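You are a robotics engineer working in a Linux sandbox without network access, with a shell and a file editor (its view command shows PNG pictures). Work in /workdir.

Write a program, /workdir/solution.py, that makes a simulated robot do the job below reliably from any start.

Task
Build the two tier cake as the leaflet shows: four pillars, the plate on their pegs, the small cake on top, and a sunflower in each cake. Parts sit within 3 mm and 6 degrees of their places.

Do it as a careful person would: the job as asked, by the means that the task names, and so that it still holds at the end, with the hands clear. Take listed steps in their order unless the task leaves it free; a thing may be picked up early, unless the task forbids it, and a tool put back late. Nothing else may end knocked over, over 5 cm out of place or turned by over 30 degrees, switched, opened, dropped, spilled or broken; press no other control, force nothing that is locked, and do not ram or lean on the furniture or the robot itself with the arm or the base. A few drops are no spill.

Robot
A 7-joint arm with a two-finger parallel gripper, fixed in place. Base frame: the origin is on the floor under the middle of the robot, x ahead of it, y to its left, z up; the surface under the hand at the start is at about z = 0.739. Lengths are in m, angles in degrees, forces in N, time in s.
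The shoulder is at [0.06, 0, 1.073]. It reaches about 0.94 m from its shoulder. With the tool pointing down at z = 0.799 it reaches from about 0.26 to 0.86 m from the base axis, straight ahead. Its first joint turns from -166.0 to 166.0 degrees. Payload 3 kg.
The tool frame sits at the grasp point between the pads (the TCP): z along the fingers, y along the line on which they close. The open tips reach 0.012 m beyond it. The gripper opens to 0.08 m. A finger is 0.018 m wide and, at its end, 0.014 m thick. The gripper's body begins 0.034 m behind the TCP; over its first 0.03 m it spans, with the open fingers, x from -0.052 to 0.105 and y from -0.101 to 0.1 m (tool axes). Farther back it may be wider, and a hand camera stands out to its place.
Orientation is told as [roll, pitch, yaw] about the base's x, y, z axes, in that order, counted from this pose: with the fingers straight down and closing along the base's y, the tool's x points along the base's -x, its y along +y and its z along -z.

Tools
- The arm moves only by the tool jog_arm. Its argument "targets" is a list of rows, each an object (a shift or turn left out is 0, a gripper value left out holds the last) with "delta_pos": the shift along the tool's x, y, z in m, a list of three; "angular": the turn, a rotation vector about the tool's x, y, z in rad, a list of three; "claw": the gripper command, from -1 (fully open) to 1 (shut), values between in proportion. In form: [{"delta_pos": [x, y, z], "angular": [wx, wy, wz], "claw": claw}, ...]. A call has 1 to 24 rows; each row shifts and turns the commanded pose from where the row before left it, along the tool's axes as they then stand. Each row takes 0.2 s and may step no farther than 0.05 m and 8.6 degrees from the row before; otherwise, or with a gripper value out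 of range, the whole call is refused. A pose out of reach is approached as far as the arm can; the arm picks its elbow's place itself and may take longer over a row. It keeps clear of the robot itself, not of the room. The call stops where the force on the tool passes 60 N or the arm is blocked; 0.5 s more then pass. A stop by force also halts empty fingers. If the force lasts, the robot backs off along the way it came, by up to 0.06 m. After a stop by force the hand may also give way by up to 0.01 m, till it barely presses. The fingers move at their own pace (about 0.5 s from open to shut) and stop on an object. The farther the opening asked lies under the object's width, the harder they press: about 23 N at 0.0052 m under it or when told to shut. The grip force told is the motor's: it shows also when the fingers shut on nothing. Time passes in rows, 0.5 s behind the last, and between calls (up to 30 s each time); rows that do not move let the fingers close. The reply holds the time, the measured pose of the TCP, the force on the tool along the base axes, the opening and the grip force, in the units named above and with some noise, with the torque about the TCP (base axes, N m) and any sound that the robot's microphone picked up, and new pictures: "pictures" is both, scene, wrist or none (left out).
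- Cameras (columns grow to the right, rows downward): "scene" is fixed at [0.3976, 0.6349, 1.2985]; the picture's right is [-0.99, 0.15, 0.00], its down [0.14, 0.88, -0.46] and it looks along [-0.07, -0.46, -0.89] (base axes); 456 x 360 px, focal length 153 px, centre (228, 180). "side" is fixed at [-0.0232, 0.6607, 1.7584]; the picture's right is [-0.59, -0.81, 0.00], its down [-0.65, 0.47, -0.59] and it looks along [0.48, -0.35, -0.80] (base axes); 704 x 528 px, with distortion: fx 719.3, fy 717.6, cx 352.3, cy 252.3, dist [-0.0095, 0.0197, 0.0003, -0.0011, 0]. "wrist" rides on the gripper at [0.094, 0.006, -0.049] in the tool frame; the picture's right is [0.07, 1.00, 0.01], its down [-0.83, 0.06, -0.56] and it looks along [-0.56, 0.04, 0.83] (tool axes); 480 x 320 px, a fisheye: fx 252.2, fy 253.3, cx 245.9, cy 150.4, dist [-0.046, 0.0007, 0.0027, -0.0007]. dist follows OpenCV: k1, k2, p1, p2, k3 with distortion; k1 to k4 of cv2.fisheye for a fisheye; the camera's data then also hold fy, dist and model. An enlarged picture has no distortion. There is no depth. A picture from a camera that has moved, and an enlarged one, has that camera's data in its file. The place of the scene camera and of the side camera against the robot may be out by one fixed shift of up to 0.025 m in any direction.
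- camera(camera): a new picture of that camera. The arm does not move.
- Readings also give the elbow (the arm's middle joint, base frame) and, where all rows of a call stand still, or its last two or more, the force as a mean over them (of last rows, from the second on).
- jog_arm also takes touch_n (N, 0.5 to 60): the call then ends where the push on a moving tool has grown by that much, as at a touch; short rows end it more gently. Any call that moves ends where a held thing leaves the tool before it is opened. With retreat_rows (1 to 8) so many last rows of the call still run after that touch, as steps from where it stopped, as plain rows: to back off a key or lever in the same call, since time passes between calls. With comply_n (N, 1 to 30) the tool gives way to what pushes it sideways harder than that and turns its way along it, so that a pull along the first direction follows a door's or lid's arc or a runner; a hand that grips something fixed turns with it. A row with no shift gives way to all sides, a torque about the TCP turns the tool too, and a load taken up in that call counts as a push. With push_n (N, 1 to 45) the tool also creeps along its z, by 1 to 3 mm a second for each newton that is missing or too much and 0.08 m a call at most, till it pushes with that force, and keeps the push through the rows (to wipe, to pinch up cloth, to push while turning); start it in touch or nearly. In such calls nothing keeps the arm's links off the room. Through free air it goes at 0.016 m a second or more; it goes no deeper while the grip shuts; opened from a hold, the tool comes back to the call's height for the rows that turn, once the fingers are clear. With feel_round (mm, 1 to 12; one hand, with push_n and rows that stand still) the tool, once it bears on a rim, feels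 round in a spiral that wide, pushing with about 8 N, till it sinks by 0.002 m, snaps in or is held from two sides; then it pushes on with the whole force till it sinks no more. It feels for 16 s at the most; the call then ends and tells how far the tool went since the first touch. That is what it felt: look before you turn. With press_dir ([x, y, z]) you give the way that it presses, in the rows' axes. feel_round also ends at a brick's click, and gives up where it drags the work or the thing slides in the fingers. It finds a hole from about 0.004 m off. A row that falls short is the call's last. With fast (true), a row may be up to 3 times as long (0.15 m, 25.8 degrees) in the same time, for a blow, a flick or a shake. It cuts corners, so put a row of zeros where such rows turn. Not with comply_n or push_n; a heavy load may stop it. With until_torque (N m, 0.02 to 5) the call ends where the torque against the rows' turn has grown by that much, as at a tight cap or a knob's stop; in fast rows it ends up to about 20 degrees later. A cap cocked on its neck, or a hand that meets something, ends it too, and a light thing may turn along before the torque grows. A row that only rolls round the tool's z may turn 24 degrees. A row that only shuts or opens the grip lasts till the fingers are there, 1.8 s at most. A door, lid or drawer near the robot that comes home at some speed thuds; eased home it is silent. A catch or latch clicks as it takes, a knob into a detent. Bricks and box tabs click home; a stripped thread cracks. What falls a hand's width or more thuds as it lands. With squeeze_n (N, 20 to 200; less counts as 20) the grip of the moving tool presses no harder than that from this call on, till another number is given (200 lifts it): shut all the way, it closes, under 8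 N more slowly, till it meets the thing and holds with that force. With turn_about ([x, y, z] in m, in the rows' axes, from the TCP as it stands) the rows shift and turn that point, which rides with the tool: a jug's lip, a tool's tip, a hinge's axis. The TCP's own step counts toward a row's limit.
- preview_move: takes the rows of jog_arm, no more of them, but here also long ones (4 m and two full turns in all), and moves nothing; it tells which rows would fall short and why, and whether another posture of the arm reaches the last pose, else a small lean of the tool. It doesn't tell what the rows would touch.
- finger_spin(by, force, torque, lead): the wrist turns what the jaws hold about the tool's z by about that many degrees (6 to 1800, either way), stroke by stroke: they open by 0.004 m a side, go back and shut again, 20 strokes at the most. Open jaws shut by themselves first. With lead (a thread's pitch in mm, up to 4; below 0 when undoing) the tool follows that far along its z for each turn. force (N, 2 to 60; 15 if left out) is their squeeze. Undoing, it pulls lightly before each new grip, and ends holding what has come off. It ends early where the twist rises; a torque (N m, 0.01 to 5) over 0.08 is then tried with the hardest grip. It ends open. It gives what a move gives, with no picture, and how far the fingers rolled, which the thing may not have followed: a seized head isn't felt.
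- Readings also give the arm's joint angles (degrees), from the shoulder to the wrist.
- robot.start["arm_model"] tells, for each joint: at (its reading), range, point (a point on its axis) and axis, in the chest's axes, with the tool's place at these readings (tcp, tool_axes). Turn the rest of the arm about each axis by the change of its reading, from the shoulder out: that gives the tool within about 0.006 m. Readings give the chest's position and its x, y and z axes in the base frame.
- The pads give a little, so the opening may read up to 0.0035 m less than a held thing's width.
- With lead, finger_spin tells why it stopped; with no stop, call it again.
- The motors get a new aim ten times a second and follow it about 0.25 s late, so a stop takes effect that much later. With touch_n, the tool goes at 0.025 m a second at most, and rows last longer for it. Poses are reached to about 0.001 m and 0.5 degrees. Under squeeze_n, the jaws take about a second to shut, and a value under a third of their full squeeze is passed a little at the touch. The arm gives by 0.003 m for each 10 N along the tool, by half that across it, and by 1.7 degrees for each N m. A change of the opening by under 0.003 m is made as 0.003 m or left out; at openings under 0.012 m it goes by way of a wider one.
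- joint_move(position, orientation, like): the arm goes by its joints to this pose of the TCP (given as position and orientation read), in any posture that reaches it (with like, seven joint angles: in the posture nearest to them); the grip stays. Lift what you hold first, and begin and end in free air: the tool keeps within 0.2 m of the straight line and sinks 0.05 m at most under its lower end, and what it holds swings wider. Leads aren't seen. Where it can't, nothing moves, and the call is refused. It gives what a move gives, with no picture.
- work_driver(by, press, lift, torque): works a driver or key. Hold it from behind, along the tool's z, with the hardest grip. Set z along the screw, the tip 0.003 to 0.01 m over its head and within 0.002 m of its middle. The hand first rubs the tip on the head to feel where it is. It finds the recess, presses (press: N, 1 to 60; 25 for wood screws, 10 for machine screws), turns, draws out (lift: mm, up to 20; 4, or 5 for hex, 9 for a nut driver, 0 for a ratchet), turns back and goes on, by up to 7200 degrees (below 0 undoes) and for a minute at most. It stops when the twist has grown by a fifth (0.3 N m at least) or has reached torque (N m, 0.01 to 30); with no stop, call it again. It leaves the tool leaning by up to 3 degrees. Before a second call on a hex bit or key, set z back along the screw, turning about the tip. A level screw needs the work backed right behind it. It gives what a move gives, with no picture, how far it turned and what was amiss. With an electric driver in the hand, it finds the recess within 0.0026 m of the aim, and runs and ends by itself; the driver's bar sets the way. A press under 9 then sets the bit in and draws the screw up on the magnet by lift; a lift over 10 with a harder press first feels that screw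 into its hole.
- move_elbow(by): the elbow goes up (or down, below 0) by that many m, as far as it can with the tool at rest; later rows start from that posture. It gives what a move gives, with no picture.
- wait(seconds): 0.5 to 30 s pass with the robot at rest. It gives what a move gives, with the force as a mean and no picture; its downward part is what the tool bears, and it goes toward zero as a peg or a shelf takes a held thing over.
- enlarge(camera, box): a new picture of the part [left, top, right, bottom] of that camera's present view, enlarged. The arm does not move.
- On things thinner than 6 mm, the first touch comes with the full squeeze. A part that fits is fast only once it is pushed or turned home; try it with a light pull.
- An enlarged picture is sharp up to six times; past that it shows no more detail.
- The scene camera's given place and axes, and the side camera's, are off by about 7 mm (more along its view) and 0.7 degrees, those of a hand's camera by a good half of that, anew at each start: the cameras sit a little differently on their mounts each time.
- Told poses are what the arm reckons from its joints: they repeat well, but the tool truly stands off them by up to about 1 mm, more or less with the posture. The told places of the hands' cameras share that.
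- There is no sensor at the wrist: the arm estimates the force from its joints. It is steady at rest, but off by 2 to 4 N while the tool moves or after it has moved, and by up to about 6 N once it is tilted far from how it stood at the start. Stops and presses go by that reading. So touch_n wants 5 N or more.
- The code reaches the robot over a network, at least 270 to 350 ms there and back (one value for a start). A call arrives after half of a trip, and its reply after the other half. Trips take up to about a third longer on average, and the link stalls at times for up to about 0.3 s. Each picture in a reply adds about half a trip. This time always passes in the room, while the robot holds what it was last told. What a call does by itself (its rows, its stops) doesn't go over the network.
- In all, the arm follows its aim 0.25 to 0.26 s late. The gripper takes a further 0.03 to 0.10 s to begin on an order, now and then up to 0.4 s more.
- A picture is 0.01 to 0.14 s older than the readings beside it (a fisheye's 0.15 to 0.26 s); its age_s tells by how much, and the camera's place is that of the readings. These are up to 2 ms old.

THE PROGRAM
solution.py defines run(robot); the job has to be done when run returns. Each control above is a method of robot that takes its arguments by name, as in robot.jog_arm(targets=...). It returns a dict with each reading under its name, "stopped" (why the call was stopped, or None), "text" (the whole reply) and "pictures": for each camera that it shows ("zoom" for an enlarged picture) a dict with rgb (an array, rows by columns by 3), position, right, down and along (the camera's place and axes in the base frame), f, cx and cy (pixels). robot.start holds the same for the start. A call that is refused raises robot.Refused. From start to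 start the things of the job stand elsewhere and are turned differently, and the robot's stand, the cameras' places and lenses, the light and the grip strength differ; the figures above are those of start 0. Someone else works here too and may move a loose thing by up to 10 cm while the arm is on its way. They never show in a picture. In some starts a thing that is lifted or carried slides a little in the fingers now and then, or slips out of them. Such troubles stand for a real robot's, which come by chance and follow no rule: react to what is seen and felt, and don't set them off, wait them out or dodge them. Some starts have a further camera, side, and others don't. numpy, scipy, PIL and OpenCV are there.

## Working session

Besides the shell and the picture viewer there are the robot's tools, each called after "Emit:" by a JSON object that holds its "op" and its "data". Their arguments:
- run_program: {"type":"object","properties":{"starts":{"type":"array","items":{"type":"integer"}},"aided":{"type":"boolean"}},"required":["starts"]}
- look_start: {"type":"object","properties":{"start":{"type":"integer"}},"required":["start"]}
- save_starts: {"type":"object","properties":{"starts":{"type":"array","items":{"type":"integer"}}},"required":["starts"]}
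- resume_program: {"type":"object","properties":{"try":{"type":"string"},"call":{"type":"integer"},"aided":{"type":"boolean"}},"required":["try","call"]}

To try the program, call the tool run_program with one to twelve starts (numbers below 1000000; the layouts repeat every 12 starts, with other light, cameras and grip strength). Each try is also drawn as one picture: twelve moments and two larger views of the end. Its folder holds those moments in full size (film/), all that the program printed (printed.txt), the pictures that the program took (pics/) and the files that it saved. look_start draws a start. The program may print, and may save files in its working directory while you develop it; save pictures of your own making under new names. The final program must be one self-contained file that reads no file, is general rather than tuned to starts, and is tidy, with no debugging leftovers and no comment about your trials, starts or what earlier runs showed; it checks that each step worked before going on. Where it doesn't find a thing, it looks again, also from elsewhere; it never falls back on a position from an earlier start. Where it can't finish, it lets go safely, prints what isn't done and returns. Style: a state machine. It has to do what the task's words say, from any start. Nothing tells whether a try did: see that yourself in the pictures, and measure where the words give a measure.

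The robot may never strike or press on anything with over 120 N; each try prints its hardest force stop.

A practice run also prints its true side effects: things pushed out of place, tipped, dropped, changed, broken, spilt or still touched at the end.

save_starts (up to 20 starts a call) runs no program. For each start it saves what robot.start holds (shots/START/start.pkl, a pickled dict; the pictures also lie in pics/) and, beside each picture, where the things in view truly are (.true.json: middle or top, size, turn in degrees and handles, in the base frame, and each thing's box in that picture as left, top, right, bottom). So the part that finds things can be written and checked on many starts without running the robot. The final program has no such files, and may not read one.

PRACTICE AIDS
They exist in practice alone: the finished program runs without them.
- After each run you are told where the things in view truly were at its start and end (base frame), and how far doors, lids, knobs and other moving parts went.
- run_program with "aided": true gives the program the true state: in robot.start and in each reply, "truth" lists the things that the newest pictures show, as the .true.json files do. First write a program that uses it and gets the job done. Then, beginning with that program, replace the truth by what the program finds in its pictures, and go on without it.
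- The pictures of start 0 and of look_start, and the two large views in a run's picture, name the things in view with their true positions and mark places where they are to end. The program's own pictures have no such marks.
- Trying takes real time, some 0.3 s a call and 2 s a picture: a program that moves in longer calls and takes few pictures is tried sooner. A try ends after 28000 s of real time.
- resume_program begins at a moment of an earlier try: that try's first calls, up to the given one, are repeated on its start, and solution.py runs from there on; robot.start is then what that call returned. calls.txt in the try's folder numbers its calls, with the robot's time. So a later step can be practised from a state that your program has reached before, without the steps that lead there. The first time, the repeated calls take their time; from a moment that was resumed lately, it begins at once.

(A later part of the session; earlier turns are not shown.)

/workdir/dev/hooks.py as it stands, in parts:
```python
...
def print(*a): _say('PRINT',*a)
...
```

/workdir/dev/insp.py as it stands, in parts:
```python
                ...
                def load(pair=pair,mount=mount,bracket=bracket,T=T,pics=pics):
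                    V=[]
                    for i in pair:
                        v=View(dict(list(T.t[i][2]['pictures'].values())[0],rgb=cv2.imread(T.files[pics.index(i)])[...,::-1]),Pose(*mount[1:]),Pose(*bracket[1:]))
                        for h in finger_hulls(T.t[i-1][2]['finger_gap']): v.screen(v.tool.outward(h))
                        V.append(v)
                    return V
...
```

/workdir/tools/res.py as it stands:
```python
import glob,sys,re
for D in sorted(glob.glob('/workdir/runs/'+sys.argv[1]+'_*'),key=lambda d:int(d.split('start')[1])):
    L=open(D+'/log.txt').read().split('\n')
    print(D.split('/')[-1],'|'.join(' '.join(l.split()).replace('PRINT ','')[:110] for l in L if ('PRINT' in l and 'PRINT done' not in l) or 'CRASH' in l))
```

```bash
cd /workdir && cat src/06_plan.py src/07_job.py
```

```text
# ------------------------------------------------------------------------------ parts and grips

@dataclass(frozen=True, eq=False)
class Kind:
    """A kind of part, how to see it and how to hold it; sizes are nominal."""
    name: str
    shape: tuple
    round_shape: tuple    # for searching: it looks the same however it is turned about its axis
    height: float
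    middle: float         # the height of what the chart shows of it
    tilts: tuple          # by about how many degrees it may lie tilted when it has fallen
    width: float          # where it is held
    slack: float          # how much wider the jaws open
    pinch: float          # how far under the width they are sent at first
    force: float          # with how much it is to be held
    tips: float           # how high the finger tips stand on the part
    press: float          # how far past its seat it is lowered; a squeezed ring won't pass its post
    aside: float = 0.0    # how far from its axis the grip is
    roll: float = 0.0     # by how much the outer finger of such a grip is rolled downward
    leans: tuple = (0,)   # by how many degrees the hand may lean against its axis
    marks: tuple = ()     # what tells its turn: tint, count, and the rings that they lie on
    turns: int = 24       # in how many ways round it may be seated
    play: tuple = (0.01, 1.5, 1.5, 2, 3, 2)   # how far it shifts in the hand; x is the line of sight

    @property
    def soft(self):
        return self.force < 10

    def hull(self, pose, scale):
        return pose.outward(np.vstack([solid.hull() for solid in self.shape]) * scale)

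    def pivot(self, pose, scale):
        return Pose(pose.outward(self.middle * scale * UP))

    def close_shape(self, pose, scale, view):
        """Its shape with the details that tell its tilt in the hand."""
        if self is SMALL_CAKE:
            return self.shape + (measured_icing(pose, scale, view),)
        return {FLOWER: self.shape + (STEM,), PILLAR: WHOLE_PILLAR + (PILLAR_TOP,)}.get(self, self.shape)


FLOWER = Kind("sunflower", FLOWER_SHAPE, ROUND_FLOWER, height=51.3 * MM, middle=42 * MM, tilts=(23, 47, 68),
              width=34.2 * MM, slack=12 * MM, pinch=5.3 * MM, force=3.1, tips=43.1 * MM, press=-0.5 * MM,
              leans=(0, 12, 22, 30, 37, 44, 52, 60, 68), marks=("yellow", 11, ((42, 41.5), (43, 41.5))))
OVERTURNED = Kind("overturned sunflower", placed(FLOWER_BACK + FLOWER_SHAPE[1:], FACE_DOWN),
                  placed(FLOWER_BACK + ROUND_FLOWER[1:], FACE_DOWN), height=51.3 * MM, middle=10 * MM,
                  tilts=(23, 47, 68), width=8 * MM, slack=16 * MM, pinch=4 * MM, force=10, tips=31 * MM,
                  press=0.0, leans=(30, 37, 44, 52, 60, 68), marks=("yellow", 11, ((42, 10), (43, 10))))
PILLAR = Kind("pillar", PILLAR_SHAPE, WHOLE_PILLAR, height=97.6 * MM, middle=62 * MM, tilts=(65, 90, 115),
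              width=20 * MM, slack=14 * MM, pinch=5 * MM, force=12, tips=77 * MM, press=0.2 * MM,
              leans=(0, 20, 40, 55, 70, 90))
PLATE = Kind("plate", PLATE_SHAPE, PLATE_RIM, height=37.5 * MM, middle=5 * MM, tilts=(15, 30),
             width=20.5 * MM, slack=16 * MM, pinch=6 * MM, force=12, tips=17 * MM, press=0.8 * MM,
             leans=(0, 12, 22), marks=("dark", 4, ((62, 6), (64, 6))), turns=4,
             play=(1, 1.5, 1.5, 2, 3, 2))
SMALL_CAKE = Kind("small cake", SMALL_CAKE_SHAPE, SMALL_CAKE_SHAPE, height=56 * MM, middle=30 * MM,
                  tilts=(15, 30), width=51 * MM, slack=8.4 * MM, pinch=6.5 * MM, force=8.5, tips=18 * MM,
                  press=-31.5 * MM, aside=36.8 * MM, roll=15 * DEG, play=(2, 1.5, 3, 4, 5, 3),
                  marks=("white", 12, ((30, 55), (38, 53), (46, 48))), turns=12)


@dataclass(frozen=True, eq=False)
class Step:
    """A step of the leaflet."""
    name: str
    kind: Kind
    seat: np.ndarray   # where the part's foot belongs, from the top of the large cake's tube
    depth: float       # how far it slides into or onto what takes it


LOWER_STEPS = (
    Step("sunflower in the large cake", FLOWER, -32.5 * MM * UP, 33 * MM),
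    *(Step(f"{name} pillar", PILLAR, PEG_CIRCLE[k] - 32.4 * MM * UP, 33 * MM)
      for name, k in (("far", 0), ("left", 1), ("right", 3), ("near", 2))))
PLATE_STEP = Step("plate on the pillars", PLATE, 59 * MM * UP, 6.5 * MM)
CAKE_STEP = Step("small cake on the plate", SMALL_CAKE, 65 * MM * UP, 31.5 * MM)
STEPS = (*LOWER_STEPS, PLATE_STEP, CAKE_STEP, Step("sunflower in the small cake", FLOWER, 89 * MM * UP, 8 * MM))

HAND = np.vstack([lattice((-52, -101, -100), (38, 101, -34), 15),
                  lattice((38, -25, -85), (115, 35, -34), 15),
                  lattice((-50, -50, -290), (50, 50, -100), 30)]) * MM
WRIST = 0.06 * unit(lattice((-1, -1, -1), (1, 1, 1), 1.5))


def grips(kind, part, scale, table):
    """The tool poses that hold a part, each with how far the hand leans against its axis."""
    fingers = np.vstack(finger_hulls(kind.width))
    if part.tilt > 70 * DEG:
        uphill = part.R.T @ UP
        headings = np.arctan2(uphill[1], uphill[0]) + np.array([0, np.pi])
    else:
        headings = np.arange(0, 360, 15) * DEG
    for lean, side in product(np.unique(np.outer(kind.leans, (-1, 1))) * DEG, (1, -1) if kind.aside else (0,)):
        attitude = rotation(lean * Y - side * kind.roll * X) @ FINGERS_DOWN
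        if kind in (PILLAR, OVERTURNED):
            grasp = (kind.tips * scale + 12 * MM) * UP
        else:
            corner = np.array([9 * np.sign(-lean), 0, 12]) * MM
            along = corner * (min(1, abs(lean) / (40 * DEG)), 0, 1)
            grasp = (-(attitude @ along)[0], side * kind.aside * scale, kind.tips * scale - (attitude @ corner)[2])
        for heading in headings:
            tool = part @ Pose(R=yaw(heading)) @ Pose(grasp, attitude)
            lowest = tool.outward(fingers)[:, 2].min()
            yield tool.shifted(max(0, table + 1 * MM - lowest) * UP), abs(lean)


def laying_down(held, scale):
    """The lowest tool pose, from a point on the table, that lays an overturned flower on its side."""
    tipped = swing(UP, FINGERS_DOWN @ held.axis)
    tool = Pose(R=rotation(105 * DEG * unit(tipped) - tipped) @ FINGERS_DOWN)
    flower = OVERTURNED.hull(tool @ held, scale)
    lowest = np.vstack([flower, tool.outward(HAND)])[:, 2].min()
    return tool.shifted(-np.r_[flower.mean(0)[:2] / 2, lowest - 2 * MM])


def fit_part(kind, scale, guess, views, spread, within, frame=None):
    """Fits a part that stands free; a grip may have left a soft one a little oval."""
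    fits = [fit(kind.shape, scale, [guess], views, spread, within, frame)]
    if kind.soft and fits[0].quality < 0.75:
        for share, angle in product((0.03, 0.06, 0.09), range(0, 180, 30)):
            for view in views:
                view.squash, view.jaws = share, guess @ Pose(R=yaw(angle * DEG))
            fits.append(fit(kind.shape, scale, [guess], views, spread, within, frame))
        for view in views:
            view.squash = 0.0
    return max(fits, key=lambda one: one.quality + 0.08 * (one is fits[0]))


def fit_loose(wanted, scale, middle, views):
    """Fits a part that may lie any way round its rough middle; gives its kind as it lies, and the fit."""
    fits = []
    for kind, fallen in product((wanted, OVERTURNED) if wanted is FLOWER else (wanted,), (False, True)):
        guesses = [middle.shifted(-kind.middle * scale * UP)]
        if fallen:
            guesses = [nudged(guesses[0], middle, np.r_[0, 0, 0, tilt * way])
                       for tilt in kind.tilts for way in circle(min(36, 4 + tilt // 2))]
        pose = fit(kind.round_shape, scale, guesses, views, [20, 20, 20, 8, 8, 5], 24, middle).pose
        if kind.marks:
            pose = turned_to_marks(pose, scale, views, *kind.marks)
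        fits.append((kind, fit_part(kind, scale, pose, views, [5, 5, 5, 5, 5, 2], 1, middle)))
        if fits[-1][1].quality > 0.8:
            break
    return max(fits, key=lambda one: one[1].quality)


def fit_held(kind, shape, scale, held, view, gap):
    """Fits a part that is squeezed to that gap; it may have slid or swivelled between the pads."""
    pads = view.tool @ Pose(8 * MM * UP)
    sight = pads @ Pose(R=rotation(swing(X, unit(pads.inward(view.pose.p)))))
    squashes = 1 - gap / (kind.width * scale) + np.linspace(-0.03, 0.045, 6) if kind.soft else [0.0]
    fits = []
    for swivels in ([0], np.arange(-30, 31, 5)):
        guesses = [nudged(view.tool @ held, pads, np.r_[0, 0, 0, swivel * Y]) for swivel in swivels]
        for view.squash in squashes:
            fits.append(fit(shape, scale, guesses, [view], kind.play, 7, sight))
        found = min(fits, key=lambda one: one.error)
        if found.quality > 0.7:
            break
    unmoved = found if kind.soft else fit(shape, scale, [view.tool @ held], [view], [0.1] * 6, 0, sight)
    return unmoved if unmoved.error < found.error + 0.02 else found


def strain(tool):
    """How awkward a tool pose is for the arm."""
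    _, _, _, lean_x, lean_y, twist = stance(tool)
    if stretch(tool) > 0.7185 or abs(twist - 45 * DEG) > 150 * DEG:
        return np.inf
    return (6 * ramp(stretch(tool), 0.69, 0.7185) ** 2 + 0.2 * abs(twist) + lean_x ** 2 + 0.5 * lean_y ** 2
            + ramp(abs(twist - 45 * DEG), 135 * DEG, 150 * DEG) + 12 * ramp(back_bend(tool), 0, 35 * DEG) ** 2)


class Terrain:
    """How high things stand over each cell of a chart."""
    MARGINS = (0.0, 0.009, 0.018, 0.03)

    def __init__(self, chart, hulls):
        self.chart = chart
        heights = reduce(chart.raised, hulls, chart.fixtures)
        self.grown = [ndimage.maximum_filter(heights, 1 + 2 * round(margin / chart.CELL))
                      for margin in self.MARGINS]

    def room(self, points):
        """About how far the points keep from everything, up to the widest margin."""
        cells = tuple(self.chart.cells(points).T)
        over = [points[:, 2] - heights[cells] for heights in self.grown]
        return min(self.MARGINS[-1], *(np.maximum(gap, margin).min()
                                       for gap, margin in zip(over, (-np.inf, *self.MARGINS))))

    def crowding(self, tool, gap):
        hand = self.room(np.vstack([tool.outward(HAND), wrist(tool) + WRIST]))
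        fingers = self.room(tool.outward(np.vstack(finger_hulls(gap))))
        return 10 * (1 - hand / self.MARGINS[-1]) ** 2 + 3 * ramp(fingers, 0, -0.03)


# -------------------------------------------------------------------------------- state machine

class Job:
    """Each state is a method that returns the next state; a Trouble leads to RECOVER."""
    TRIES = 8          # troubles allowed for one step
    GOOD = 0.5         # the least quality of a fit that is believed
    HOVER = 0.075      # how far over its seat a part is brought
    CLEAR = 0.31       # at this height over the table the hand passes over everything

    def __init__(self, robot):
        self.robot = robot
        self.arm = Arm(robot)
        self.eye = Eye(robot, self.arm)
        self.table, self.scale = 0.739, 1.0
        self.cake = None      # the top of the large cake's tube, with x toward a socket
        self.chart = None
        self.spots = {}       # kind -> rough poses of the loose parts
        self.built = {}       # step -> the part's pose on the large cake
        self.kind = FLOWER    # the kind of the part to be picked
        self.part = None      # its pose
        self.held = None      # the pose of the held part in the tool frame
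        self.shape = ()       # the held part's outlines
        self.turn = 0.0       # how far round its seat the held part goes down
        self.lost = None      # where the part was when it left the hand
        self.shunned = []     # the grips of this step that should not be tried again
        self.troubles = 0

    def run(self):
        state = self.unhook
        while state:
            try:
                state = state()
            except (Trouble, self.robot.Refused) as trouble:
                print(f"{state.__name__}: {trouble}")
                self.troubles += 1
                state = self.recover if self.troubles <= self.TRIES and self.step else self.finish

    @property
    def step(self):
        return next((step for step in STEPS if step not in self.built), None)

    @property
    def onward(self):
        return self.turn_over if self.kind is OVERTURNED else self.carry

    # ----- states

    def unhook(self):
        """UNHOOK: an arm that stands behind the robot's own mast comes round over its shoulder."""
        if bearing(self.arm.pose.p) > 90 * DEG and not self.arm.can_follow(self.path(from_stance(1, 0.45, 1.12))):
            for angle, radius, z in ((178, 0.42, 1.2), (178, 0.1, 1.33), (60, 0.1, 1.33), (60, 0.38, 1.2)):
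                self.travel(from_stance(angle * DEG, radius, z))
        return self.survey

    def survey(self):
        """SURVEY: looks round until the large cake shows."""
        views, start = [], min(bearing(np.array(self.robot.start["position"])), 52 * DEG)
        for turn in (0, 28, 56, -28, 84, -56, 112, -84):
            self.travel(from_stance(min(start + turn * DEG, 108 * DEG), 0.38, self.table + 0.38))
            views.append(self.eye.look())
            self.chart = Chart(views, self.table, self.scale)
            for spot in self.chart.large_cakes() if len(views) > 2 else ():
                if self.find_large_cake(spot):
                    return self.calibrate
        raise Trouble("the large cake is not in sight")

    def calibrate(self):
        """CALIBRATE: views the sockets from many sides, for the cake's pose and the camera's own."""
        views = []
        for twist, roll, pitch, aside, height in (
                (0, 0, 0, 0.12, 0.17), (-75, 0, 0, 0, 0.11), (0, 24, 0, 0, 0.12), (0, 0, 0, -0.11, 0.15),
                (0, 0, 24, 0, 0.13), (0, -24, 0, 0, 0.12), (90, 0, 0, 0, 0.1), (170, 0, 0, 0, 0.11),
                (80, 0, 0, 0.1, 0.2)):
            attitude = yaw(bearing(self.cake.p) + twist * DEG) @ rotation(np.array([roll, pitch, 0]) * DEG)
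            self.travel(Pose(self.cake.p + attitude @ (0.02, aside, height), attitude @ FINGERS_DOWN))
            views.append(self.eye.look(self.cake.outward(0.08 * circle(12)), 0.005))
            found, self.scale, self.eye.mount = calibrate(views, self.cake, self.scale, self.eye.mount)
            self.cake = found.pose
            if agreement([trace for trace in found.traces if trace.view is views[-1]]) < self.GOOD:
                raise Trouble("the views of the large cake do not agree")
        outward = bearing(self.cake.p)
        self.cake = Pose(self.cake.p, yaw(outward + wrap(self.cake.heading - outward, np.pi / 2)))
        self.table = self.cake.p[2] - LARGE_CAKE_HEIGHT * self.scale
        return self.sweep

    def sweep(self):
        """SWEEP: charts the table along two arcs; along other ones after each trouble."""
        turns = bearing(self.cake.p) + np.linspace(-55, 55, 6 + self.troubles % 3) * DEG
< truncated lines 283-338 >
...ooses where to lay an overturned flower on its side, so that its heart is free."""
        terrain, laid = self.terrain(), laying_down(self.held, self.scale)
        tools = [Pose(clearing, yaw(angle * DEG)) @ laid
                 for clearing in self.chart.clearings for angle in range(0, 360, 15)]
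        options = [(self.awkwardness(tool, terrain) + 2 * norm(tool.p - self.part.p), tool) for tool in tools]
        self.part = self.best_pose(options) @ self.held
        return self.set_down

    def carry(self):
        """CARRY: brings the part over its seat, and sees that the cake is still there."""
        self.check_grip()
        self.turn = self.choose_turn()
        self.check_cake(self.seated(self.HOVER))
        self.travel(self.seated(self.HOVER))
        self.check_grip()
        return self.insert

    def insert(self):
        """INSERT: lowers the part slowly into its seat; where it meets a rim, tries close beside."""
        arm, depth, short = self.arm, self.step.depth * self.scale, -self.kind.press * self.scale
        self.expect(arm.slide(self.seated(depth + 12 * MM), 0.04))
        self.check_grip()
        for beside in (np.zeros(3), *(1.8 * MM * circle(6))):
            mouth = self.seated(depth + 2 * MM).shifted(beside)
            if not arm.slide(mouth, 0.01, touch_n=9):
                arm.settle(mouth, self.held.p)
                arm.slide(self.seated(short).shifted(beside), 0.005, touch_n=7)
            self.check_grip()
            left = (arm.pose @ self.held).p[2] - self.seat().p[2] - max(short, 0)
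            if left < 0.55 * depth:
                return self.release
        raise Trouble(f"the {self.kind.name} does not go home")

    def release(self):
        """RELEASE: opens and draws the hand back."""
        self.let_go()
        return self.verify

    def verify(self):
        """VERIFY: measures the part in its seat, and where the cake now stands."""
        step, views = self.step, self.top_views()
        # The soft ring shows less exactly than it sits once it lies flat round its post.
        freedom, within = (0.3, 4.5 * MM) if step is CAKE_STEP else (4, 2.8 * MM)
        found = fit_part(step.kind, self.scale, self.seat(), views, [2, 2, freedom, freedom, freedom, 3], 8)
        self.cake = self.locate_cake([self.cake], views, 8) or self.cake
        if found.quality < self.GOOD or not self.sits(step, found.pose, within):
            raise Trouble(f"the {step.kind.name} does not sit in its place")
        self.built[step] = Pose(step.seat * self.scale, yaw(found.pose.heading - self.cake.heading))
        self.troubles, self.lost, self.shunned = 0, None, []
        print(f"done: {step.name}")
        return self.find if self.step else self.finish

    def recover(self):
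        """RECOVER: backs off; tries once more with a part that is still held, or takes stock anew."""
        if self.held and self.arm.holds():
            self.arm.slide(self.arm.pose.shifted(0.04 * UP), 0.02)
            return self.onward if self.troubles % 2 else self.set_down
        self.let_go()
        if self.spots:
            return self.sweep
        self.cake, self.scale, self.eye.mount = None, 1.0, Pose()
        return self.survey

    def set_down(self):
        """SET DOWN: puts the held part where it was picked, or where it is to be turned over."""
        grip = self.part @ self.held.inverse()
        self.travel(grip.shifted(0.06 * UP))
        self.arm.slide(grip, 0.008, touch_n=7)
        if norm(self.arm.pose.p - grip.p) > 0.025:
            self.shunned.append(grip)
            raise Trouble(f"there is no room to set the {self.kind.name} down")
        self.let_go()
        return self.sweep

    def finish(self):
        """FINISH: takes the empty hand away, and tells what is left undone."""
        with suppress(Trouble, self.robot.Refused):
            if self.held and self.arm.holds():
                self.set_down()
        with suppress(Trouble, self.robot.Refused):
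            if self.step:
                self.let_go()
            self.travel(from_stance(bearing(self.arm.pose.p), 0.36, self.table + 0.42))
        undone = [step.name for step in STEPS if step not in self.built]
        print("not done: " + ", ".join(undone) if undone else "the cake is built")

    # ----- seeing

    def landmarks(self):
        """The outlines that show on top of what is built so far, the middle one first."""
        shapes = {step: placed(step.kind.shape, Pose(step.seat, pose.R)) for step, pose in self.built.items()}
        if PLATE_STEP in shapes:
            return shapes[PLATE_STEP][:1] if CAKE_STEP in shapes else shapes[PLATE_STEP]
        return sum((shapes.get(step) or placed(SOCKET if step.kind is PILLAR else TUBE, Pose(step.seat * (1, 1, 0)))
                    for step in LOWER_STEPS), ())

    def locate_cake(self, guesses, views, within, rise=0.03):
        """The pose of the large cake by its landmarks, or None; rise is how unsure its height is."""
        for view in views if CAKE_STEP in self.built else ():
            view.screen(SMALL_CAKE.hull(guesses[0] @ self.built[CAKE_STEP], self.scale))
        found = fit(self.landmarks(), self.scale, guesses, views, [20, 20, rise, 0.03, 0.03, 5], within)
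        return Pose(found.pose.p, yaw(found.pose.heading)) if found.quality > self.GOOD else None

    def find_large_cake(self, spot):
        """Looks down on the large cake at a rough spot; tells whether its pose was found."""
        top = np.r_[spot[:2], self.table + LARGE_CAKE_HEIGHT * self.scale]
        self.travel(from_stance(bearing(top), reach(top) + 0.04, self.table + self.CLEAR))
        view = self.eye.look(top + 0.12 * circle(12))
        top = fit(self.landmarks()[:1], self.scale, [Pose(top)], [view], [50, 50] + [0.03] * 4, 45).pose.p
        heading, shares = (self.cake.heading, [0]) if self.cake else (0, [-0.08, -0.04, 0, 0.04, 0.08])
        guesses = [Pose(top + share * (top - view.pose.p), yaw(heading + angle * DEG))
                   for share in shares for angle in range(-45, 45, 3)]
        found = self.locate_cake(guesses, [view], 3, 0.03 if self.cake else 20)
        self.cake = found or self.cake
        return found is not None

    def top_views(self):
        """Two views of all that stands on the large cake, from either side."""
        top = np.r_[self.cake.p[:2], self.seat().p[2] + self.kind.height * self.scale]
        points = np.vstack([self.kind.hull(self.seat(), self.scale), self.cake.outward(0.08 * circle(12))])
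        views = []
        for side in self.sides(top):
            self.travel(from_stance(bearing(top) + side * 0.06 / reach(top), reach(top), top[2] + 0.12))
            views.append(self.eye.look(points, 0.008))
        return views

    def sides(self, point):
        """Left and right of a point, the nearer side first."""
        return (-1, 1) if bearing(self.arm.pose.p) < bearing(point) else (1, -1)

    def inspect(self, spot):
        """Looks at a rough pose from two sides; tells whether the next part lies there, and notes how."""
        kind = self.step.kind
        middle = kind.pivot(spot, self.scale)
        around = norm(kind.hull(spot, self.scale) - middle.p).max()
        for beyond in (-0.08, 0.06):   # what shows only doubtfully at a slant is viewed from above
            views, radius = [], np.clip(reach(middle.p) + beyond, 0.36, 0.74 + beyond / 2)
            for side in self.sides(middle.p):
                angle = min(bearing(middle.p), 110 * DEG - 0.12 / radius) + side * 0.12 / radius
                self.travel(from_stance(angle, radius, max(self.table + self.CLEAR, middle.p[2] + 0.18)))
                views.append(self.eye.look(middle.p[None], around + 0.025))
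            self.kind, found = fit_loose(kind, self.scale, middle, views)
            if not 0.25 < found.quality < 0.6:
                break
        self.part = found.pose
        return found.quality > self.GOOD

    def check_grip(self):
        """Sees that the part is still held, and measures how it sits in the fingers."""
        kind, arm = self.kind, self.arm
        view = self.eye.look(kind.hull(arm.pose @ self.held, self.scale), 0.006)
        for shape in (self.shape, kind.shape):   # a seat hides some of the details
            found = fit_held(kind, shape, self.scale, self.held, view, arm.gap + arm.PAD_GIVE * arm.squeeze)
            if found.quality > 0.8 * self.GOOD and arm.holds():
                self.held = view.tool.inverse() @ found.pose
                return
        raise Trouble(f"the {kind.name} is not in the hand as it was")

    def check_cake(self, near):
        """Looks past the held part at the cake, from a tool pose as near the given one as will do."""
        points = self.cake.outward(np.vstack([solid.hull() for solid in self.landmarks()]) * self.scale)
        held = self.kind.hull(self.held, self.scale)
        free = np.zeros(self.eye.lens.size[::-1], np.uint8)
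        free[5:230, 20:-20] = 1
        cv2.fillConvexPoly(free, cv2.convexHull(self.eye.pixels(Pose(), held).astype(np.int32)), 0)

        def merit(shift):
            tool = near.shifted(shift)
            if not 0.33 < reach(tool.p) < reach(near.p) + 0.05 or strain(tool) > strain(near) + 0.5:
                return -np.inf
            pixels = self.eye.pixels(tool, points).astype(int).clip(0, self.eye.lens.size - 1)
            return min(free[pixels[:, 1], pixels[:, 0]].mean(), 0.55) - norm(shift)

        self.travel(near.shifted(max(lattice((-0.2, -0.2, 0), (0.2, 0.2, 0.15), 0.051), key=merit)))
        view = self.eye.look(points, 0.005)
        view.screen(view.tool.outward(held))
        found = self.locate_cake([self.cake], [view], 8)
        if found is None:
            raise Trouble("the large cake is no longer where it was")
        if norm(found.p - self.cake.p) > 2 * MM:   # less is within the error of one slanted view
            self.cake = found

    # ----- planning and moving

    @property
    def opening(self):
        return self.kind.width * self.scale + self.kind.slack

    def seat(self, turn=None):
        return self.cake @ Pose(self.step.seat * self.scale, yaw(self.turn if turn is None else turn))

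    def sits(self, step, pose, within):
        return norm(self.cake.inward(pose.p) - step.seat * self.scale) < within and pose.tilt < 5.5 * DEG

    def seated(self, above=0.0):
        """The tool pose that holds the part so far above its seat."""
        return (self.seat() @ self.held.inverse()).shifted(above * UP)

    @staticmethod
    def before(tool):
        """Where the hand stands before it reaches in, and after it has let go."""
        return tool @ Pose(0.07 * unit((UP - tool.axis) @ tool.R * (1, 0, 1)))

    def terrain(self):
        hulls = [kind.hull(spot, self.scale) for kind, spots in self.spots.items() for spot in spots
                 if norm((spot.p - self.cake.p)[:2]) > 0.16]
        if self.cake:
            hulls += [self.cake.outward(LARGE_CAKE_BODY.hull() * self.scale)]
            hulls += [step.kind.hull(self.cake @ pose, self.scale) for step, pose in self.built.items()]
        return Terrain(self.chart, hulls)

    def awkwardness(self, tool, terrain):
        unlike = [norm(tool.outward(HAND) - grip.outward(HAND)).max() for grip in self.shunned]
        return strain(tool) + terrain.crowding(tool, self.opening) + 4 * ramp(np.array(unlike), 0.1, 0).sum()

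    def turns(self, held, terrain):
        """The ways round in which a part held so can be seated, as (cost, turn), the best first."""
        return sorted((self.awkwardness(self.seat(turn) @ held.inverse(), terrain), turn)
                      for turn in np.linspace(0, 2 * np.pi, self.kind.turns, endpoint=False))

    def best_pose(self, options):
        """Of (cost, tool pose), the cheapest pose that the arm can get to."""
        for cost, tool in sorted(options, key=lambda option: option[0]):
            if cost < np.inf and self.arm.can_follow(self.path(self.before(tool)) + [tool]):
                return tool
        raise Trouble(f"the arm does not reach far enough for the {self.kind.name}")

    def choose_grip(self):
        """The grip that is easiest to take, and to put the part down with."""
        terrain = self.terrain()
        options = [(self.awkwardness(tool, terrain) + 3 * lean ** 2 + lean, tool)
                   for tool, lean in grips(self.kind, self.part, self.scale, self.table)]
        if self.kind is OVERTURNED:
            return self.best_pose([(cost + 500 * laying_down(tool.inverse() @ self.part, self.scale).p[2], tool)
                                   for cost, tool in options])
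        return self.best_pose([(cost + 0.5 * self.turns(tool.inverse() @ self.part, terrain)[0][0], tool)
                               for cost, tool in sorted(options, key=lambda option: option[0])[:16]])

    def choose_turn(self):
        for cost, turn in self.turns(self.held, self.terrain()):
            tool = self.seat(turn) @ self.held.inverse()
            if cost < np.inf and self.arm.can_follow(self.path(tool.shifted(self.HOVER * UP)) + [tool]):
                return turn
        raise Trouble(f"the {self.kind.name} cannot be seated as it is held")

    def path(self, goal):
        """The lowest route to the goal on which the hand and its load keep clear."""
        start, stride = self.arm.pose, 0.022 if self.held else 0.045
        if self.chart is None:
            return route(start, goal, goal.p[2], stride)
        points = [HAND, *finger_hulls(self.arm.gap)]
        points = np.vstack(points + ([self.kind.hull(self.held, self.scale)] if self.held else []))
        terrain = self.terrain()
        ends = [(end.p, terrain.room(end.outward(points)) - 2 * MM) for end in (start, goal)]

        def clear(pose):
            wanted = min(0.025, *(room + 0.5 * max(0, norm((pose.p - p)[:2]) - 0.02) for p, room in ends))
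            return terrain.room(pose.outward(points)) > wanted

        for height in (0, *np.arange(max(start.p[2], goal.p[2]), self.table + 0.42, 0.025)):
            path = route(start, goal, height, stride)
            if all(clear(pose) for a, b in zip(path, path[1:]) for pose in line(a, b, 0.02)):
                break
        return path

    def travel(self, goal):
        off = self.arm.pose.inverse() @ goal
        if norm(off.p) > 4 * MM or norm(rotation_vector(off.R)) > 1.5 * DEG:
            self.expect(self.arm.follow(self.path(goal)))
            self.arm.raise_elbow()

    def let_go(self):
        """Opens the fingers and draws them back."""
        if self.held:
            self.lost, self.held = self.arm.pose @ self.held, None
        self.arm.set_gap(max(self.opening, self.arm.gap))
        if self.arm.pose.p[2] < self.table + self.CLEAR:
            self.expect(self.arm.slide(self.before(self.arm.pose), 0.04))

    @staticmethod
    def expect(stopped):
        if stopped:
            raise Trouble(f"the arm was stopped: {stopped}")


def run(robot):
    Job(robot).run()
```

```bash
cd /workdir && sed -n 84,148p src/07_job.py; python tools/res.py 057; cat dev/d12.py; cat mk mr
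```

```text
        return self.sweep

    def sweep(self):
        """SWEEP: charts the table along two arcs; along other ones after each trouble."""
        turns = bearing(self.cake.p) + np.linspace(-55, 55, 6 + self.troubles % 3) * DEG
        turns = (turns - max(0, turns.max() - 108 * DEG))[::self.sides(self.cake.p)[1]]
        inner = (0.38, 0.35, 0.32, 0.42)[self.troubles % 4]
        views = []
        for radius, turn in (*product([inner], turns), *product([inner + 0.2], turns[::-1])):
            self.travel(from_stance(turn, radius, self.table + 0.38))
            views.append(self.eye.look())
        self.chart = Chart(views, self.table, self.scale)
        if self.troubles and not any(map(self.find_large_cake, self.chart.large_cakes() + [self.cake.p])):
            print("the top of the large cake does not show as it should")
        for kind, points in zip((FLOWER, PILLAR, PLATE, SMALL_CAKE), self.chart.loose_parts(self.cake.p)):
            wanted = sum(step.kind is kind for step in STEPS if step not in self.built)
            self.spots[kind] = [Pose(point - kind.middle * self.scale * UP)
                                for point in sorted(points[:wanted], key=reach) + points[wanted:]]
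        if self.lost:
            self.spots[self.step.kind].append(self.lost)
            self.spots[self.step.kind].sort(key=lambda spot: norm((spot.p - self.lost.p)[:2]))
        return self.find

    def find(self):
        """FIND: looks at the likely spots, one by one, until the next part shows at one."""
        spots = self.spots[self.step.kind]
        filled = [step for step in self.built if step.kind is self.step.kind]
        while spots:
            if self.inspect(spots.pop(0)) and not any(self.sits(step, self.part, 10 * MM) for step in filled):
                self.turn = self.part.heading - self.cake.heading
                fell_home = self.sits(self.step, self.part, (9 if self.step is CAKE_STEP else 2) * MM)
                return self.verify if fell_home else self.pick
        raise Trouble(f"no {self.step.kind.name} is in sight")

    def pick(self):
        """PICK: looks once more from just above the part, grips it and lifts it clear."""
        kind, arm = self.kind, self.arm
        grip = self.choose_grip()
        arm.set_gap(self.opening)
        self.travel(self.before(grip))
        view = self.eye.look(kind.hull(self.part, self.scale), 0.008)
        found = fit_part(kind, self.scale, self.part, [view], [1.5, 1.5, 0.03, 0.3, 0.3, 1], 6,
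                         kind.pivot(self.part, self.scale))
        if found.quality < 0.8 * self.GOOD or norm(found.pose.p - self.part.p) > 5 * MM:
            raise Trouble(f"the {kind.name} is no longer where it was")
        grip, self.part = found.pose @ self.part.inverse() @ grip, found.pose
        if arm.slide(grip, 0.015, touch_n=9):
            self.shunned.append(grip)
            raise Trouble(f"the hand met something on its way to the {kind.name}")
        arm.settle(grip, within=0.7 * MM)
        arm.close_on(kind.width * self.scale - kind.pinch, kind.force)
        if kind is SMALL_CAKE:   # it keeps a dent there
            self.shunned.append(grip)
        if not arm.holds():
            raise Trouble(f"the fingers did not meet the {kind.name}")
        self.held, self.shape = arm.pose.inverse() @ self.part, kind.close_shape(self.part, self.scale, view)
        self.expect(arm.slide(arm.pose.shifted(0.05 * UP), 0.03))
        return self.onward

    def turn_over(self):
        """TURN OVER: chooses where to lay an overturned flower on its side, so that its heart is free."""
        terrain, laid = self.terrain(), laying_down(self.held, self.scale)
        tools = [Pose(clearing, yaw(angle * DEG)) @ laid
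                 for clearing in self.chart.clearings for angle in range(0, 360, 15)]
        options = [(self.awkwardness(tool, terrain) + 2 * norm(tool.p - self.part.p), tool) for tool in tools]
057_start112 730.9 pick: the fingers did not meet the sunflower|829.2 pick: the arm does not reach far enough for the overturned sunflower|939.8 pick: the arm does not reach far enough for the overturned sunflower|1027.8 pick: the arm does not reach far enough for the overturned sunflower|1122.3 pick: the arm does not reach far enough for the overturned sunflower|1227.9 pick: the arm does not reach far enough for the overturned sunflower|1321.4 pick: the arm does not reach far enough for the overturned sunflower|1415.2 pick: the arm does not reach far enough for the overturned sunflower|1516.7 pick: the arm does not reach far enough for the overturned sunflower|1525.7 not done: sunflower in the small cake
057_start113 216.4 insert: the sunflower is not in the hand as it was|304.6 the top of the large cake does not show as it should|679.0 pick: the arm was stopped: stopped in row 6: the held thing left the tool; the commanded pose is now the|940.4 insert: the small cake is not in the hand as it was|1140.1 the cake is built
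057_start114 163.5 pick: the fingers did not meet the sunflower|734.6 pick: the arm was stopped: stopped in row 9: the held thing left the tool; the commanded pose is now the|1008.0 the cake is built
057_start115 542.8 pick: the plate is no longer where it was|884.1 the cake is built
057_start116 774.7 the cake is built
057_start117 607.0 pick: the arm was stopped: stopped in row 9: the held thing left the tool; the commanded pose is now the|880.4 the cake is built
057_start118 820.3 the cake is built
057_start119 610.3 carry: the arm was stopped: stopped in row 6: the held thing left the tool; the commanded pose is now th|833.7 carry: the arm was stopped: stopped in row 11: the held thing left the tool; the commanded pose is now t|1118.9 the cake is built
057_start120 764.8 the cake is built
057_start121 571.3 pick: the fingers did not meet the plate|814.8 insert: the small cake is not in the hand as it was|950.0 carry: the small cake is not in the hand as it was|1044.7 the top of the large cake does not show as it should|1107.8 carry: the small cake is not in the hand as it was|1192.4 the top of the large cake does not show as it should|1257.1 carry: the large cake is no longer where it was|1274.9 set_down: there is no room to set the small cake down|1291.4 carry: the large cake is no longer where it was|1310.8 set_down: there is no room to set the small cake down|1327.4 carry: the large cake is no longer where it was|1345.4 set_down: there is no room to set the small cake down|1363.2 not done: small cake on the plate, sunflower in the small cake
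057_start122 510.2 pick: the plate is no longer where it was|830.8 the cake is built
057_start123 787.8 the cake is built

def _cake(rec):
    for e in rec.tape[::-1]:
        for t in e[2].get('truth') or []:
            if t['name'].startswith('red'): return t
def _grip(t,roll=15,tips=18,off=0,aside=36.8):
    S=t['size'][0]/.1455; part=Pose((*t['centre'][:2],t['foot_top_z'][0]),yaw((t['yaw']+19+off)*DEG))
    K=replace(SMALL_CAKE,roll=roll*DEG,tips=tips*MM,aside=aside*MM)
    return min([g for g,_ in grips(K,part,S,0)][::2],key=strain),S
class _Exp:
    def __init__(s,rec): s.rec=rec; s.arm=Arm(rec)
    def claw(s,g,**k):
        return s.arm.note(s.rec.jog_arm(targets=[{"claw":float(1-g/.04)}]+[{"delta_pos":[0,0,0]}]*2,**k))
    def run(s):
        a=s.arm; g,S=_grip(_cake(s.rec)); w=51*MM*S
        a.set_gap(w+8.4*MM); a.follow(route(a.pose,Job.before(g),1.02,.045)); a.slide(g,.02,touch_n=9); s.rec.camera(camera='wrist')
        for rep in range(9):
            for name,k in (('sq20',dict(squeeze_n=20)),('free',dict(squeeze_n=200))):
                s.claw(w+8.4*MM,**k); a.rest(); a.rest(); s.claw(w-6*MM,**k); o=[]
                for i in range(8): o.append('%.1f/%.0f'%((a.gap-w)/MM+6,a.squeeze)); a.rest()
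                _say('EXP',name,*o)
        a.set_gap(w+8.4*MM); a.slide(Job.before(g),.04); s.rec.camera(camera='wrist')
_START=_Exp
#!/bin/bash
cd /workdir; cat src/*.py dev/hooks.py "$@" > solution.py; python -c "import solution"
#!/bin/bash
# mr run call [extra.py]: solution.py that resumes at a state of an earlier run
cd /workdir; python - $1 $2 <<'P'
import pickle,sys,zlib
b=zlib.compress(pickle.dumps(pickle.load(open(f'runs/{sys.argv[1]}/snap.pkl','rb'))[int(sys.argv[2])]))
open('/tmp/res.py','w').write(f'\n_START=lambda rec:_resume(rec,{b!r})\n')
P
shift 2; ./mk /tmp/res.py "$@"
```

```bash
cd /workdir && python tools/closes.py '057_*' small; python tools/closes.py '056_*' small; cat tools/closes.py; ls dev tools
```

```text
art112  >43.3: 46.2/13.4 43.5/5.5 43.5/4.3 >40.1: 41.3/14.0 40.8/10.0 38.1/44.3 40.2/0.2 40.5/0.4 40.5/3.1 40.5/3.2 40.5/3.2
art113  >44.2: 45.2/10.5 44.5/2.7 44.5/3.0 >41.0: 42.1/9.4 41.7/8.6 41.7/8.8 41.7/8.3 41.7/8.5
art114  >44.4: 46.2/10.5 45.6/8.5 45.6/8.5 42.8/0.1 42.8/0.1 42.8/0.0 42.8/0.2
art114  >44.4: 47.1/16.2 46.2/12.0 46.2/11.6 46.2/11.9 46.2/11.8
art115  >46.8: 48.1/8.5 47.4/5.2 47.4/3.0 >43.6: 45.3/9.2 45.3/8.2 45.3/7.7 45.3/7.8
art116  >43.5: 45.1/12.0 43.7/7.7 43.4/7.0 43.4/6.3 >40.3: 41.6/13.5 41.6/12.8 41.6/12.5 41.6/12.7
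art117  >43.1: 44.2/8.4 44.2/7.4 45.5/0.1 42.5/0.0 42.5/0.0 42.5/0.1
art117  >43.1: 43.9/5.5 43.8/4.8 >39.9: 41.0/9.6 41.0/9.9 41.0/9.4 41.0/9.1
art118  >45.3: 48.6/12.5 45.7/8.2 45.6/7.3 45.7/7.1 45.7/6.7
art119  >46.5: 46.0/3.4 45.8/3.1 >43.3: 43.6/3.6 43.6/3.6 43.8/4.8 43.8/4.6
art119  >46.5: 46.4/15.3 46.4/2.7 >43.3: 43.8/6.8 43.8/4.2 43.8/4.5 43.8/4.7
art120  >46.2: 48.4/14.2 47.0/7.8 47.0/8.0 46.7/7.0 46.7/7.9
art121  >43.5: 45.8/16.9 44.3/5.6 44.5/6.1 >40.3: 42.3/12.8 41.9/10.6 41.9/10.6 41.7/10.5 41.5/9.3
art121  >43.5: 41.3/34.7 41.1/33.0 41.0/32.7 41.0/31.6 41.0/32.2 41.0/32.3 41.0/32.3 43.6/0.0 43.6/0.1
art121  >43.5: 41.3/33.5 41.3/33.6 41.3/33.1 41.3/32.7 41.3/33.4 41.3/33.1 41.3/32.7 38.9/22.9 43.6/0.0
art121  >43.5: 43.8/0.7 43.8/0.1 >40.3: 41.9/9.5 41.5/8.6 42.3/11.7 42.4/11.9 42.5/12.2 42.5/12.1
art122  >45.5: 46.7/8.6 47.0/5.6 47.0/6.4 >42.3: 44.8/14.0 44.8/13.6 44.5/12.9 44.5/13.0
art123  >45.0: 46.8/14.5 45.4/0.2 45.1/0.6 44.9/0.9 >41.8: 42.5/6.4 42.7/6.8 42.7/7.2 42.7/7.3
art100  >43.4: 47.0/11.7 43.8/7.5 43.8/6.8 43.5/6.7 43.5/6.4 43.5/6.2
art101  >44.2: 45.6/10.9 44.4/5.3 44.4/5.2 >41.0: 42.4/10.4 42.4/10.7 42.4/9.8 42.4/10.0
art102  >44.4: 45.1/4.8 41.1/20.4 45.1/3.7 45.1/3.8 >41.2: 42.2/7.3 42.2/6.8 42.5/7.7 42.5/7.6
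art103  >46.7: 48.4/8.1 48.4/7.4 48.4/7.9 48.4/7.4
art104  >43.6: 45.9/12.9 44.5/6.2 44.2/5.7 44.2/4.5 44.2/5.6
art105  >43.0: 44.8/11.5 44.0/4.2 44.0/4.8 >39.8: 41.6/8.4 41.6/8.7 41.6/8.7 41.6/8.3
art106  >45.2: 50.2/13.3 48.9/12.2 48.7/11.4 48.5/10.4 48.5/10.8
art107  >46.5: 49.0/15.2 47.0/6.0 47.3/4.3 47.4/4.5 >43.3: 44.4/8.5 44.4/9.0 44.4/8.9 44.3/9.1
art108  >46.3: 48.6/9.4 47.8/6.4 47.5/6.4 47.5/6.6 47.5/6.0 47.5/6.0
art109  >43.4: 44.9/15.3 44.1/6.2 44.1/6.4 43.9/6.3 43.9/6.2
art110  >45.6: 47.5/13.7 46.0/4.8 46.0/5.1 >42.4: 43.9/9.5 43.7/7.7 43.8/7.8 43.8/8.2
art111  >45.1: 49.1/11.0 48.6/9.9 48.4/9.4 48.4/9.5 48.4/9.2
import pickle,glob,sys,re
for D in sorted(glob.glob('/workdir/runs/'+sys.argv[1])):
    try: T=pickle.load(open(D+'/tape.pkl','rb'))
    except Exception: continue
    L=[(m.group(1),m.group(2),int(m.group(3))) for m in re.finditer(r'STATE (\w+) (.*) call (\d+)',open(D+'/log.txt').read())]
    for (s,n,a),(s2,_,b) in zip(L,L[1:]):
        if s=='pick' and n.startswith(sys.argv[2]):
            o=''; first=True
            for nm,k,r in T[a+1:b+2]:
                if nm=='jog_arm' and 'claw' in k['targets'][0]:
                    if first: first=False; continue
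                    o+=' >%.1f:'%((1-k['targets'][0]['claw'])*40)
                if o and 'finger_gap' in r: o+=' %.1f/%.1f'%(r['finger_gap']*1e3,r['gripper_force'])
            print(D[-6:],o)
dev:
base.py
cache.py
col.py
d1.py
d10.py
d11.py
d12.py
d13.py
d14.py
d15.py
d16.py
d17.py
d18.py
d2.py
d3.py
d4.py
d5.py
d6.py
d7.py
d8.py
d9.py
e1.py
e10.py
e11.py
e12.py
e13.py
e14.py
e15.py
e16.py
e17.py
e18.py
e19.py
e2.py
e20.py
e21.py
e22.py
e23.py
e24.py
e25.py
e26.py
e27.py
e28.py
e29.py
e3.py
e30.py
e4.py
e5.py
e6.py
e7.py
e8.py
e9.py
fc.py
fit0.py
hooks.py
insp.py
lib.py
prof.py
prof2.py
replay.py
smoke.py
sw.py
sweeps.pkl
t1.py
t2.py
t3.py
t4.py
t5.py

tools:
chart.py
closes.py
creep.py
drops.py
ed.py
lg
losses.py
mont.py
res.py
show.py
slides.py
summ.py
```

```bash
cd /workdir && cat > tools/boost.py <<'E'
import pickle,glob,sys,re
# find overshoots: gap under last target by >1.5mm
for D in sorted(glob.glob('/workdir/runs/'+sys.argv[1])):
    try: T=pickle.load(open(D+'/tape.pkl','rb'))
    except Exception: continue
    L=[(int(m.group(3)),m.group(1),m.group(2)) for m in re.finditer(r'STATE (\w+) (.*) call (\d+)',open(D+'/log.txt').read())]
    tgt=None;t0=0;prev=None;last=-9
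    for i,(nm,k,r) in enumerate(T):
        if nm=='jog_arm' and 'claw' in k['targets'][0]:
            new=(1-k['targets'][0]['claw'])*40
            closing = prev is not None and new<prev
            tgt=new;t0=pt
        if isinstance(r,dict) and 'finger_gap' in r:
            g=r['finger_gap']*1e3
            if tgt and closing and g<tgt-1.2 and i>last+3:
                st=[l for l in L if l[0]<i][-1:]
                print(D[-12:],i,st[0][1:] if st else '',nm,'tgt %.1f gap %.1f (prev %.1f) F %.1f dt %.1f'%(tgt,g,prev,r['gripper_force'],r['clock']-t0))
            if tgt and closing and g<tgt-1.2: last=i
            prev=g;pt=r['clock']
E
python tools/boost.py '05[067]_*' | cut -c1-170
```

```text
/050_start89 244 ('pick', 'sunflower in the large cake') jog_arm tgt 28.6 gap 24.7 (prev 45.2) F 25.1 dt 2.6
/050_start89 524 ('pick', 'small cake on the plate') wait tgt 42.4 gap 38.0 (prev 43.3) F 22.8 dt 3.1
/050_start89 601 ('pick', 'small cake on the plate') jog_arm tgt 48.1 gap 42.9 (prev 59.3) F 19.7 dt 1.8
/050_start89 804 ('carry', 'small cake on the plate') jog_arm tgt 36.9 gap 35.0 (prev 37.6) F 33.2 dt 14.3
/050_start90 96 ('pick', 'sunflower in the large cake') jog_arm tgt 28.8 gap 24.6 (prev 45.0) F 25.8 dt 2.3
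/050_start92 364 ('pick', 'small cake on the plate') wait tgt 47.6 gap 44.5 (prev 48.3) F 21.4 dt 3.5
/050_start92 412 ('pick', 'sunflower in the small cake') jog_arm tgt 28.3 gap 24.7 (prev 46.0) F 21.8 dt 2.5
056_start102 93 ('pick', 'sunflower in the large cake') jog_arm tgt 28.8 gap 25.2 (prev 46.2) F 20.4 dt 2.3
056_start102 365 ('pick', 'small cake on the plate') wait tgt 44.4 gap 41.1 (prev 45.1) F 20.4 dt 3.7
056_start105 490 ('pick', 'sunflower in the small cake') jog_arm tgt 27.9 gap 24.0 (prev 44.8) F 22.9 dt 2.5
056_start109 94 ('pick', 'sunflower in the large cake') jog_arm tgt 28.1 gap 24.8 (prev 45.4) F 20.4 dt 2.5
056_start109 379 ('insert', 'small cake on the plate') jog_arm tgt 43.4 gap 41.3 (prev 43.9) F 3.8 dt 31.6
056_start111 329 ('pick', 'plate on the pillars') jog_arm tgt 14.7 gap 13.0 (prev 20.9) F 0.1 dt 5.0
057_start112 385 ('pick', 'small cake on the plate') wait tgt 40.1 gap 38.1 (prev 40.8) F 44.3 dt 4.0
057_start113 94 ('pick', 'sunflower in the large cake') jog_arm tgt 28.7 gap 25.0 (prev 44.9) F 26.1 dt 2.5
057_start114 439 ('pick', 'small cake on the plate') jog_arm tgt 44.4 gap 42.8 (prev 45.6) F 0.1 dt 7.2
057_start121 531 ('pick', 'small cake on the plate') jog_arm tgt 43.5 gap 41.3 (prev 58.1) F 34.7 dt 2.5
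057_start121 618 ('pick', 'small cake on the plate') jog_arm tgt 43.5 gap 41.3 (prev 58.5) F 33.5 dt 2.6
057_start123 382 ('insert', 'small cake on the plate') jog_arm tgt 41.8 gap 39.1 (prev 42.7) F 25.8 dt 31.0
057_start123 414 ('pick', 'sunflower in the small cake') jog_arm tgt 29.2 gap 25.7 (prev 46.8) F 23.3 dt 2.3
```

```bash
cd /workdir && cat tools/lg; cat > tools/tp.py <<'E'
import pickle,sys,numpy as np
T=pickle.load(open(f'/workdir/runs/{sys.argv[1]}/tape.pkl','rb'))
for i in range(int(sys.argv[2]),min(len(T),int(sys.argv[3]))):
    nm,k,r=T[i]
    if nm in('preview_move',) or 'finger_gap' not in r: continue
    if nm in ('enlarge','camera'): print(i,nm); continue
    ex=''
    if nm=='jog_arm':
        t=k['targets']; ex='n%d '%len(t)+(' claw%.1f'%((1-t[0]['claw'])*40) if 'claw' in t[0] else '')+' '.join(f'{a}={b}' for a,b in k.items() if a!='targets')
    print(i,nm[:4],ex,'t%.1f'%r['clock'],np.round(np.array(r['position'])*1e3,1),'F',r['wrist_force'],'g%.1f/%.1f'%(r['finger_gap']*1e3,r['gripper_force']),(r.get('stopped') or '')[:50])
E
grep -n 'STATE.*small cake on' runs/057_start{113,123,121}/log.txt | cut -c1-110 | head -40; python tools/tp.py 057_start123 374 392
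```

```text
#!/bin/bash
# lg run [from-pattern] [to-pattern]
sed -n "/${2:-CAL}/,\${p;/${3:-ZZZ}/q}" /workdir/runs/$1/log.txt | sed -E "s/ wait 0 .* gap/ w/; s/stopped in row ([0-9]+): the held thing left.*/LEFT r\1/; s/stopped in row ([0-9]+): the force on the tool changed.*/TOUCH r\1/; s/\{'touch_n': ([0-9]+)\}/t\1/; s/ +j-?[0-9]+,-?[0-9]+$//; s/\['stops so.*N'\]//; s/, / /g; s/  +/ /g; s/ jog_//" | awk '/ w /{printf " |%s %s",$4,$5; next}{printf "\n%s",substr($0,1,170)}END{print ""}'
runs/057_start113/log.txt:588: 861.1 STATE find small cake on the plate call 496
runs/057_start113/log.txt:596: 873.0 STATE pick small cake on the plate call 503
runs/057_start113/log.txt:612: 900.9 STATE carry small cake on the plate call 518
runs/057_start113/log.txt:626: 917.9 STATE insert small cake on the plate call 529
runs/057_start113/log.txt:644: 940.4 STATE recover small cake on the plate call 543
runs/057_start113/log.txt:650: 948.8 STATE sweep small cake on the plate call 548
runs/057_start113/log.txt:695:1024.5 STATE find small cake on the plate call 600
runs/057_start113/log.txt:705:1045.6 STATE verify small cake on the plate call 606
runs/057_start123/log.txt:450: 602.0 STATE find small cake on the plate call 345
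runs/057_start123/log.txt:458: 613.2 STATE pick small cake on the plate call 352
runs/057_start123/log.txt:475: 641.5 STATE carry small cake on the plate call 367
runs/057_start123/log.txt:489: 658.8 STATE insert small cake on the plate call 378
runs/057_start123/log.txt:505: 674.1 STATE release small cake on the plate call 388
runs/057_start123/log.txt:510: 680.7 STATE verify small cake on the plate call 391
runs/057_start121/log.txt:525: 739.4 STATE find small cake on the plate call 420
runs/057_start121/log.txt:532: 749.0 STATE pick small cake on the plate call 426
runs/057_start121/log.txt:548: 775.5 STATE carry small cake on the plate call 440
runs/057_start121/log.txt:562: 793.8 STATE insert small cake on the plate call 451
runs/057_start121/log.txt:578: 814.8 STATE recover small cake on the plate call 463
runs/057_start121/log.txt:586: 823.4 STATE sweep small cake on the plate call 468
runs/057_start121/log.txt:626: 894.2 STATE find small cake on the plate call 516
runs/057_start121/log.txt:637: 915.8 STATE pick small cake on the plate call 522
runs/057_start121/log.txt:662: 948.6 STATE carry small cake on the plate call 538
runs/057_start121/log.txt:665: 950.0 STATE recover small cake on the plate call 540
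runs/057_start121/log.txt:671: 961.3 STATE sweep small cake on the plate call 545
runs/057_start121/log.txt:721:1044.7 STATE find small cake on the plate call 603
runs/057_start121/log.txt:732:1067.8 STATE pick small cake on the plate call 609
runs/057_start121/log.txt:757:1100.6 STATE carry small cake on the plate call 625
runs/057_start121/log.txt:764:1107.8 STATE recover small cake on the plate call 629
runs/057_start121/log.txt:771:1116.3 STATE sweep small cake on the plate call 634
runs/057_start121/log.txt:815:1192.4 STATE find small cake on the plate call 682
runs/057_start121/log.txt:826:1211.8 STATE pick small cake on the plate call 688
runs/057_start121/log.txt:854:1244.1 STATE carry small cake on the plate call 703
runs/057_start121/log.txt:864:1257.1 STATE recover small cake on the plate call 710
runs/057_start121/log.txt:867:1260.8 STATE set_down small cake on the plate call 711
runs/057_start121/log.txt:875:1274.9 STATE recover small cake on the plate call 714
runs/057_start121/log.txt:878:1278.0 STATE carry small cake on the plate call 715
runs/057_start121/log.txt:887:1291.4 STATE recover small cake on the plate call 722
runs/057_start121/log.txt:889:1295.1 STATE set_down small cake on the plate call 723
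runs/057_start121/log.txt:897:1310.8 STATE recover small cake on the plate call 727
374 wait  t654.4 [ 543.9  127.2 1012.3] F [0.3, 0.2, -1.6] g42.7/7.1 
376 jog_ n7  t657.3 [ 494.2  176.7 1011.3] F [0.6, -0.9, -1.6] g42.7/6.7 
377 wait  t658.8 [ 494.3  176.6 1011.2] F [0.7, -0.8, -1.7] g42.7/6.5 
379 jog_ n4  t661.3 [495.1 177.9 980.8] F [0.1, -0.6, -1.7] g42.7/7.1 
380 wait  t662.7 [495.  177.9 980.8] F [0.1, -0.5, -2.1] g42.7/6.7 
382 jog_ n6 touch_n=9 t666.5 [495.6 176.6 971.2] F [1.5, -1.2, 0.3] g39.1/25.8 stopped in row 6: the held thing left the tool; th
383 jog_ n1 touch_n=9 t668.1 [494.8 176.8 970.5] F [0.0, -0.9, 0.7] g42.0/0.4 
384 jog_ n4  t669.8 [495.3 176.6 970.6] F [0.3, -0.8, 0.7] g42.5/3.5 
385 jog_ n4  t671.5 [495.2 177.2 970.5] F [0.4, -1.5, -0.3] g42.2/4.0 
386 jog_ n2 touch_n=7 t672.7 [495.2 177.4 968.3] F [0.7, -1.1, -0.3] g43.0/5.7 
387 wait  t674.1 [495.2 177.4 967.8] F [0.7, -1.6, -0.5] g43.2/8.3 
389 jog_ n3  claw59.9squeeze_n=20 t676.6 [495.1 177.3 969.1] F [0.6, -1.0, -0.9] g60.0/0.1 
390 wait  t678.0 [495.1 177.3 969.1] F [0.4, -1.0, -0.8] g60.0/0.0 
391 jog_ n9  t680.7 [ 494.6  191.5 1037.7] F [-0.3, -0.4, -0.6] g60.0/0.1 
```

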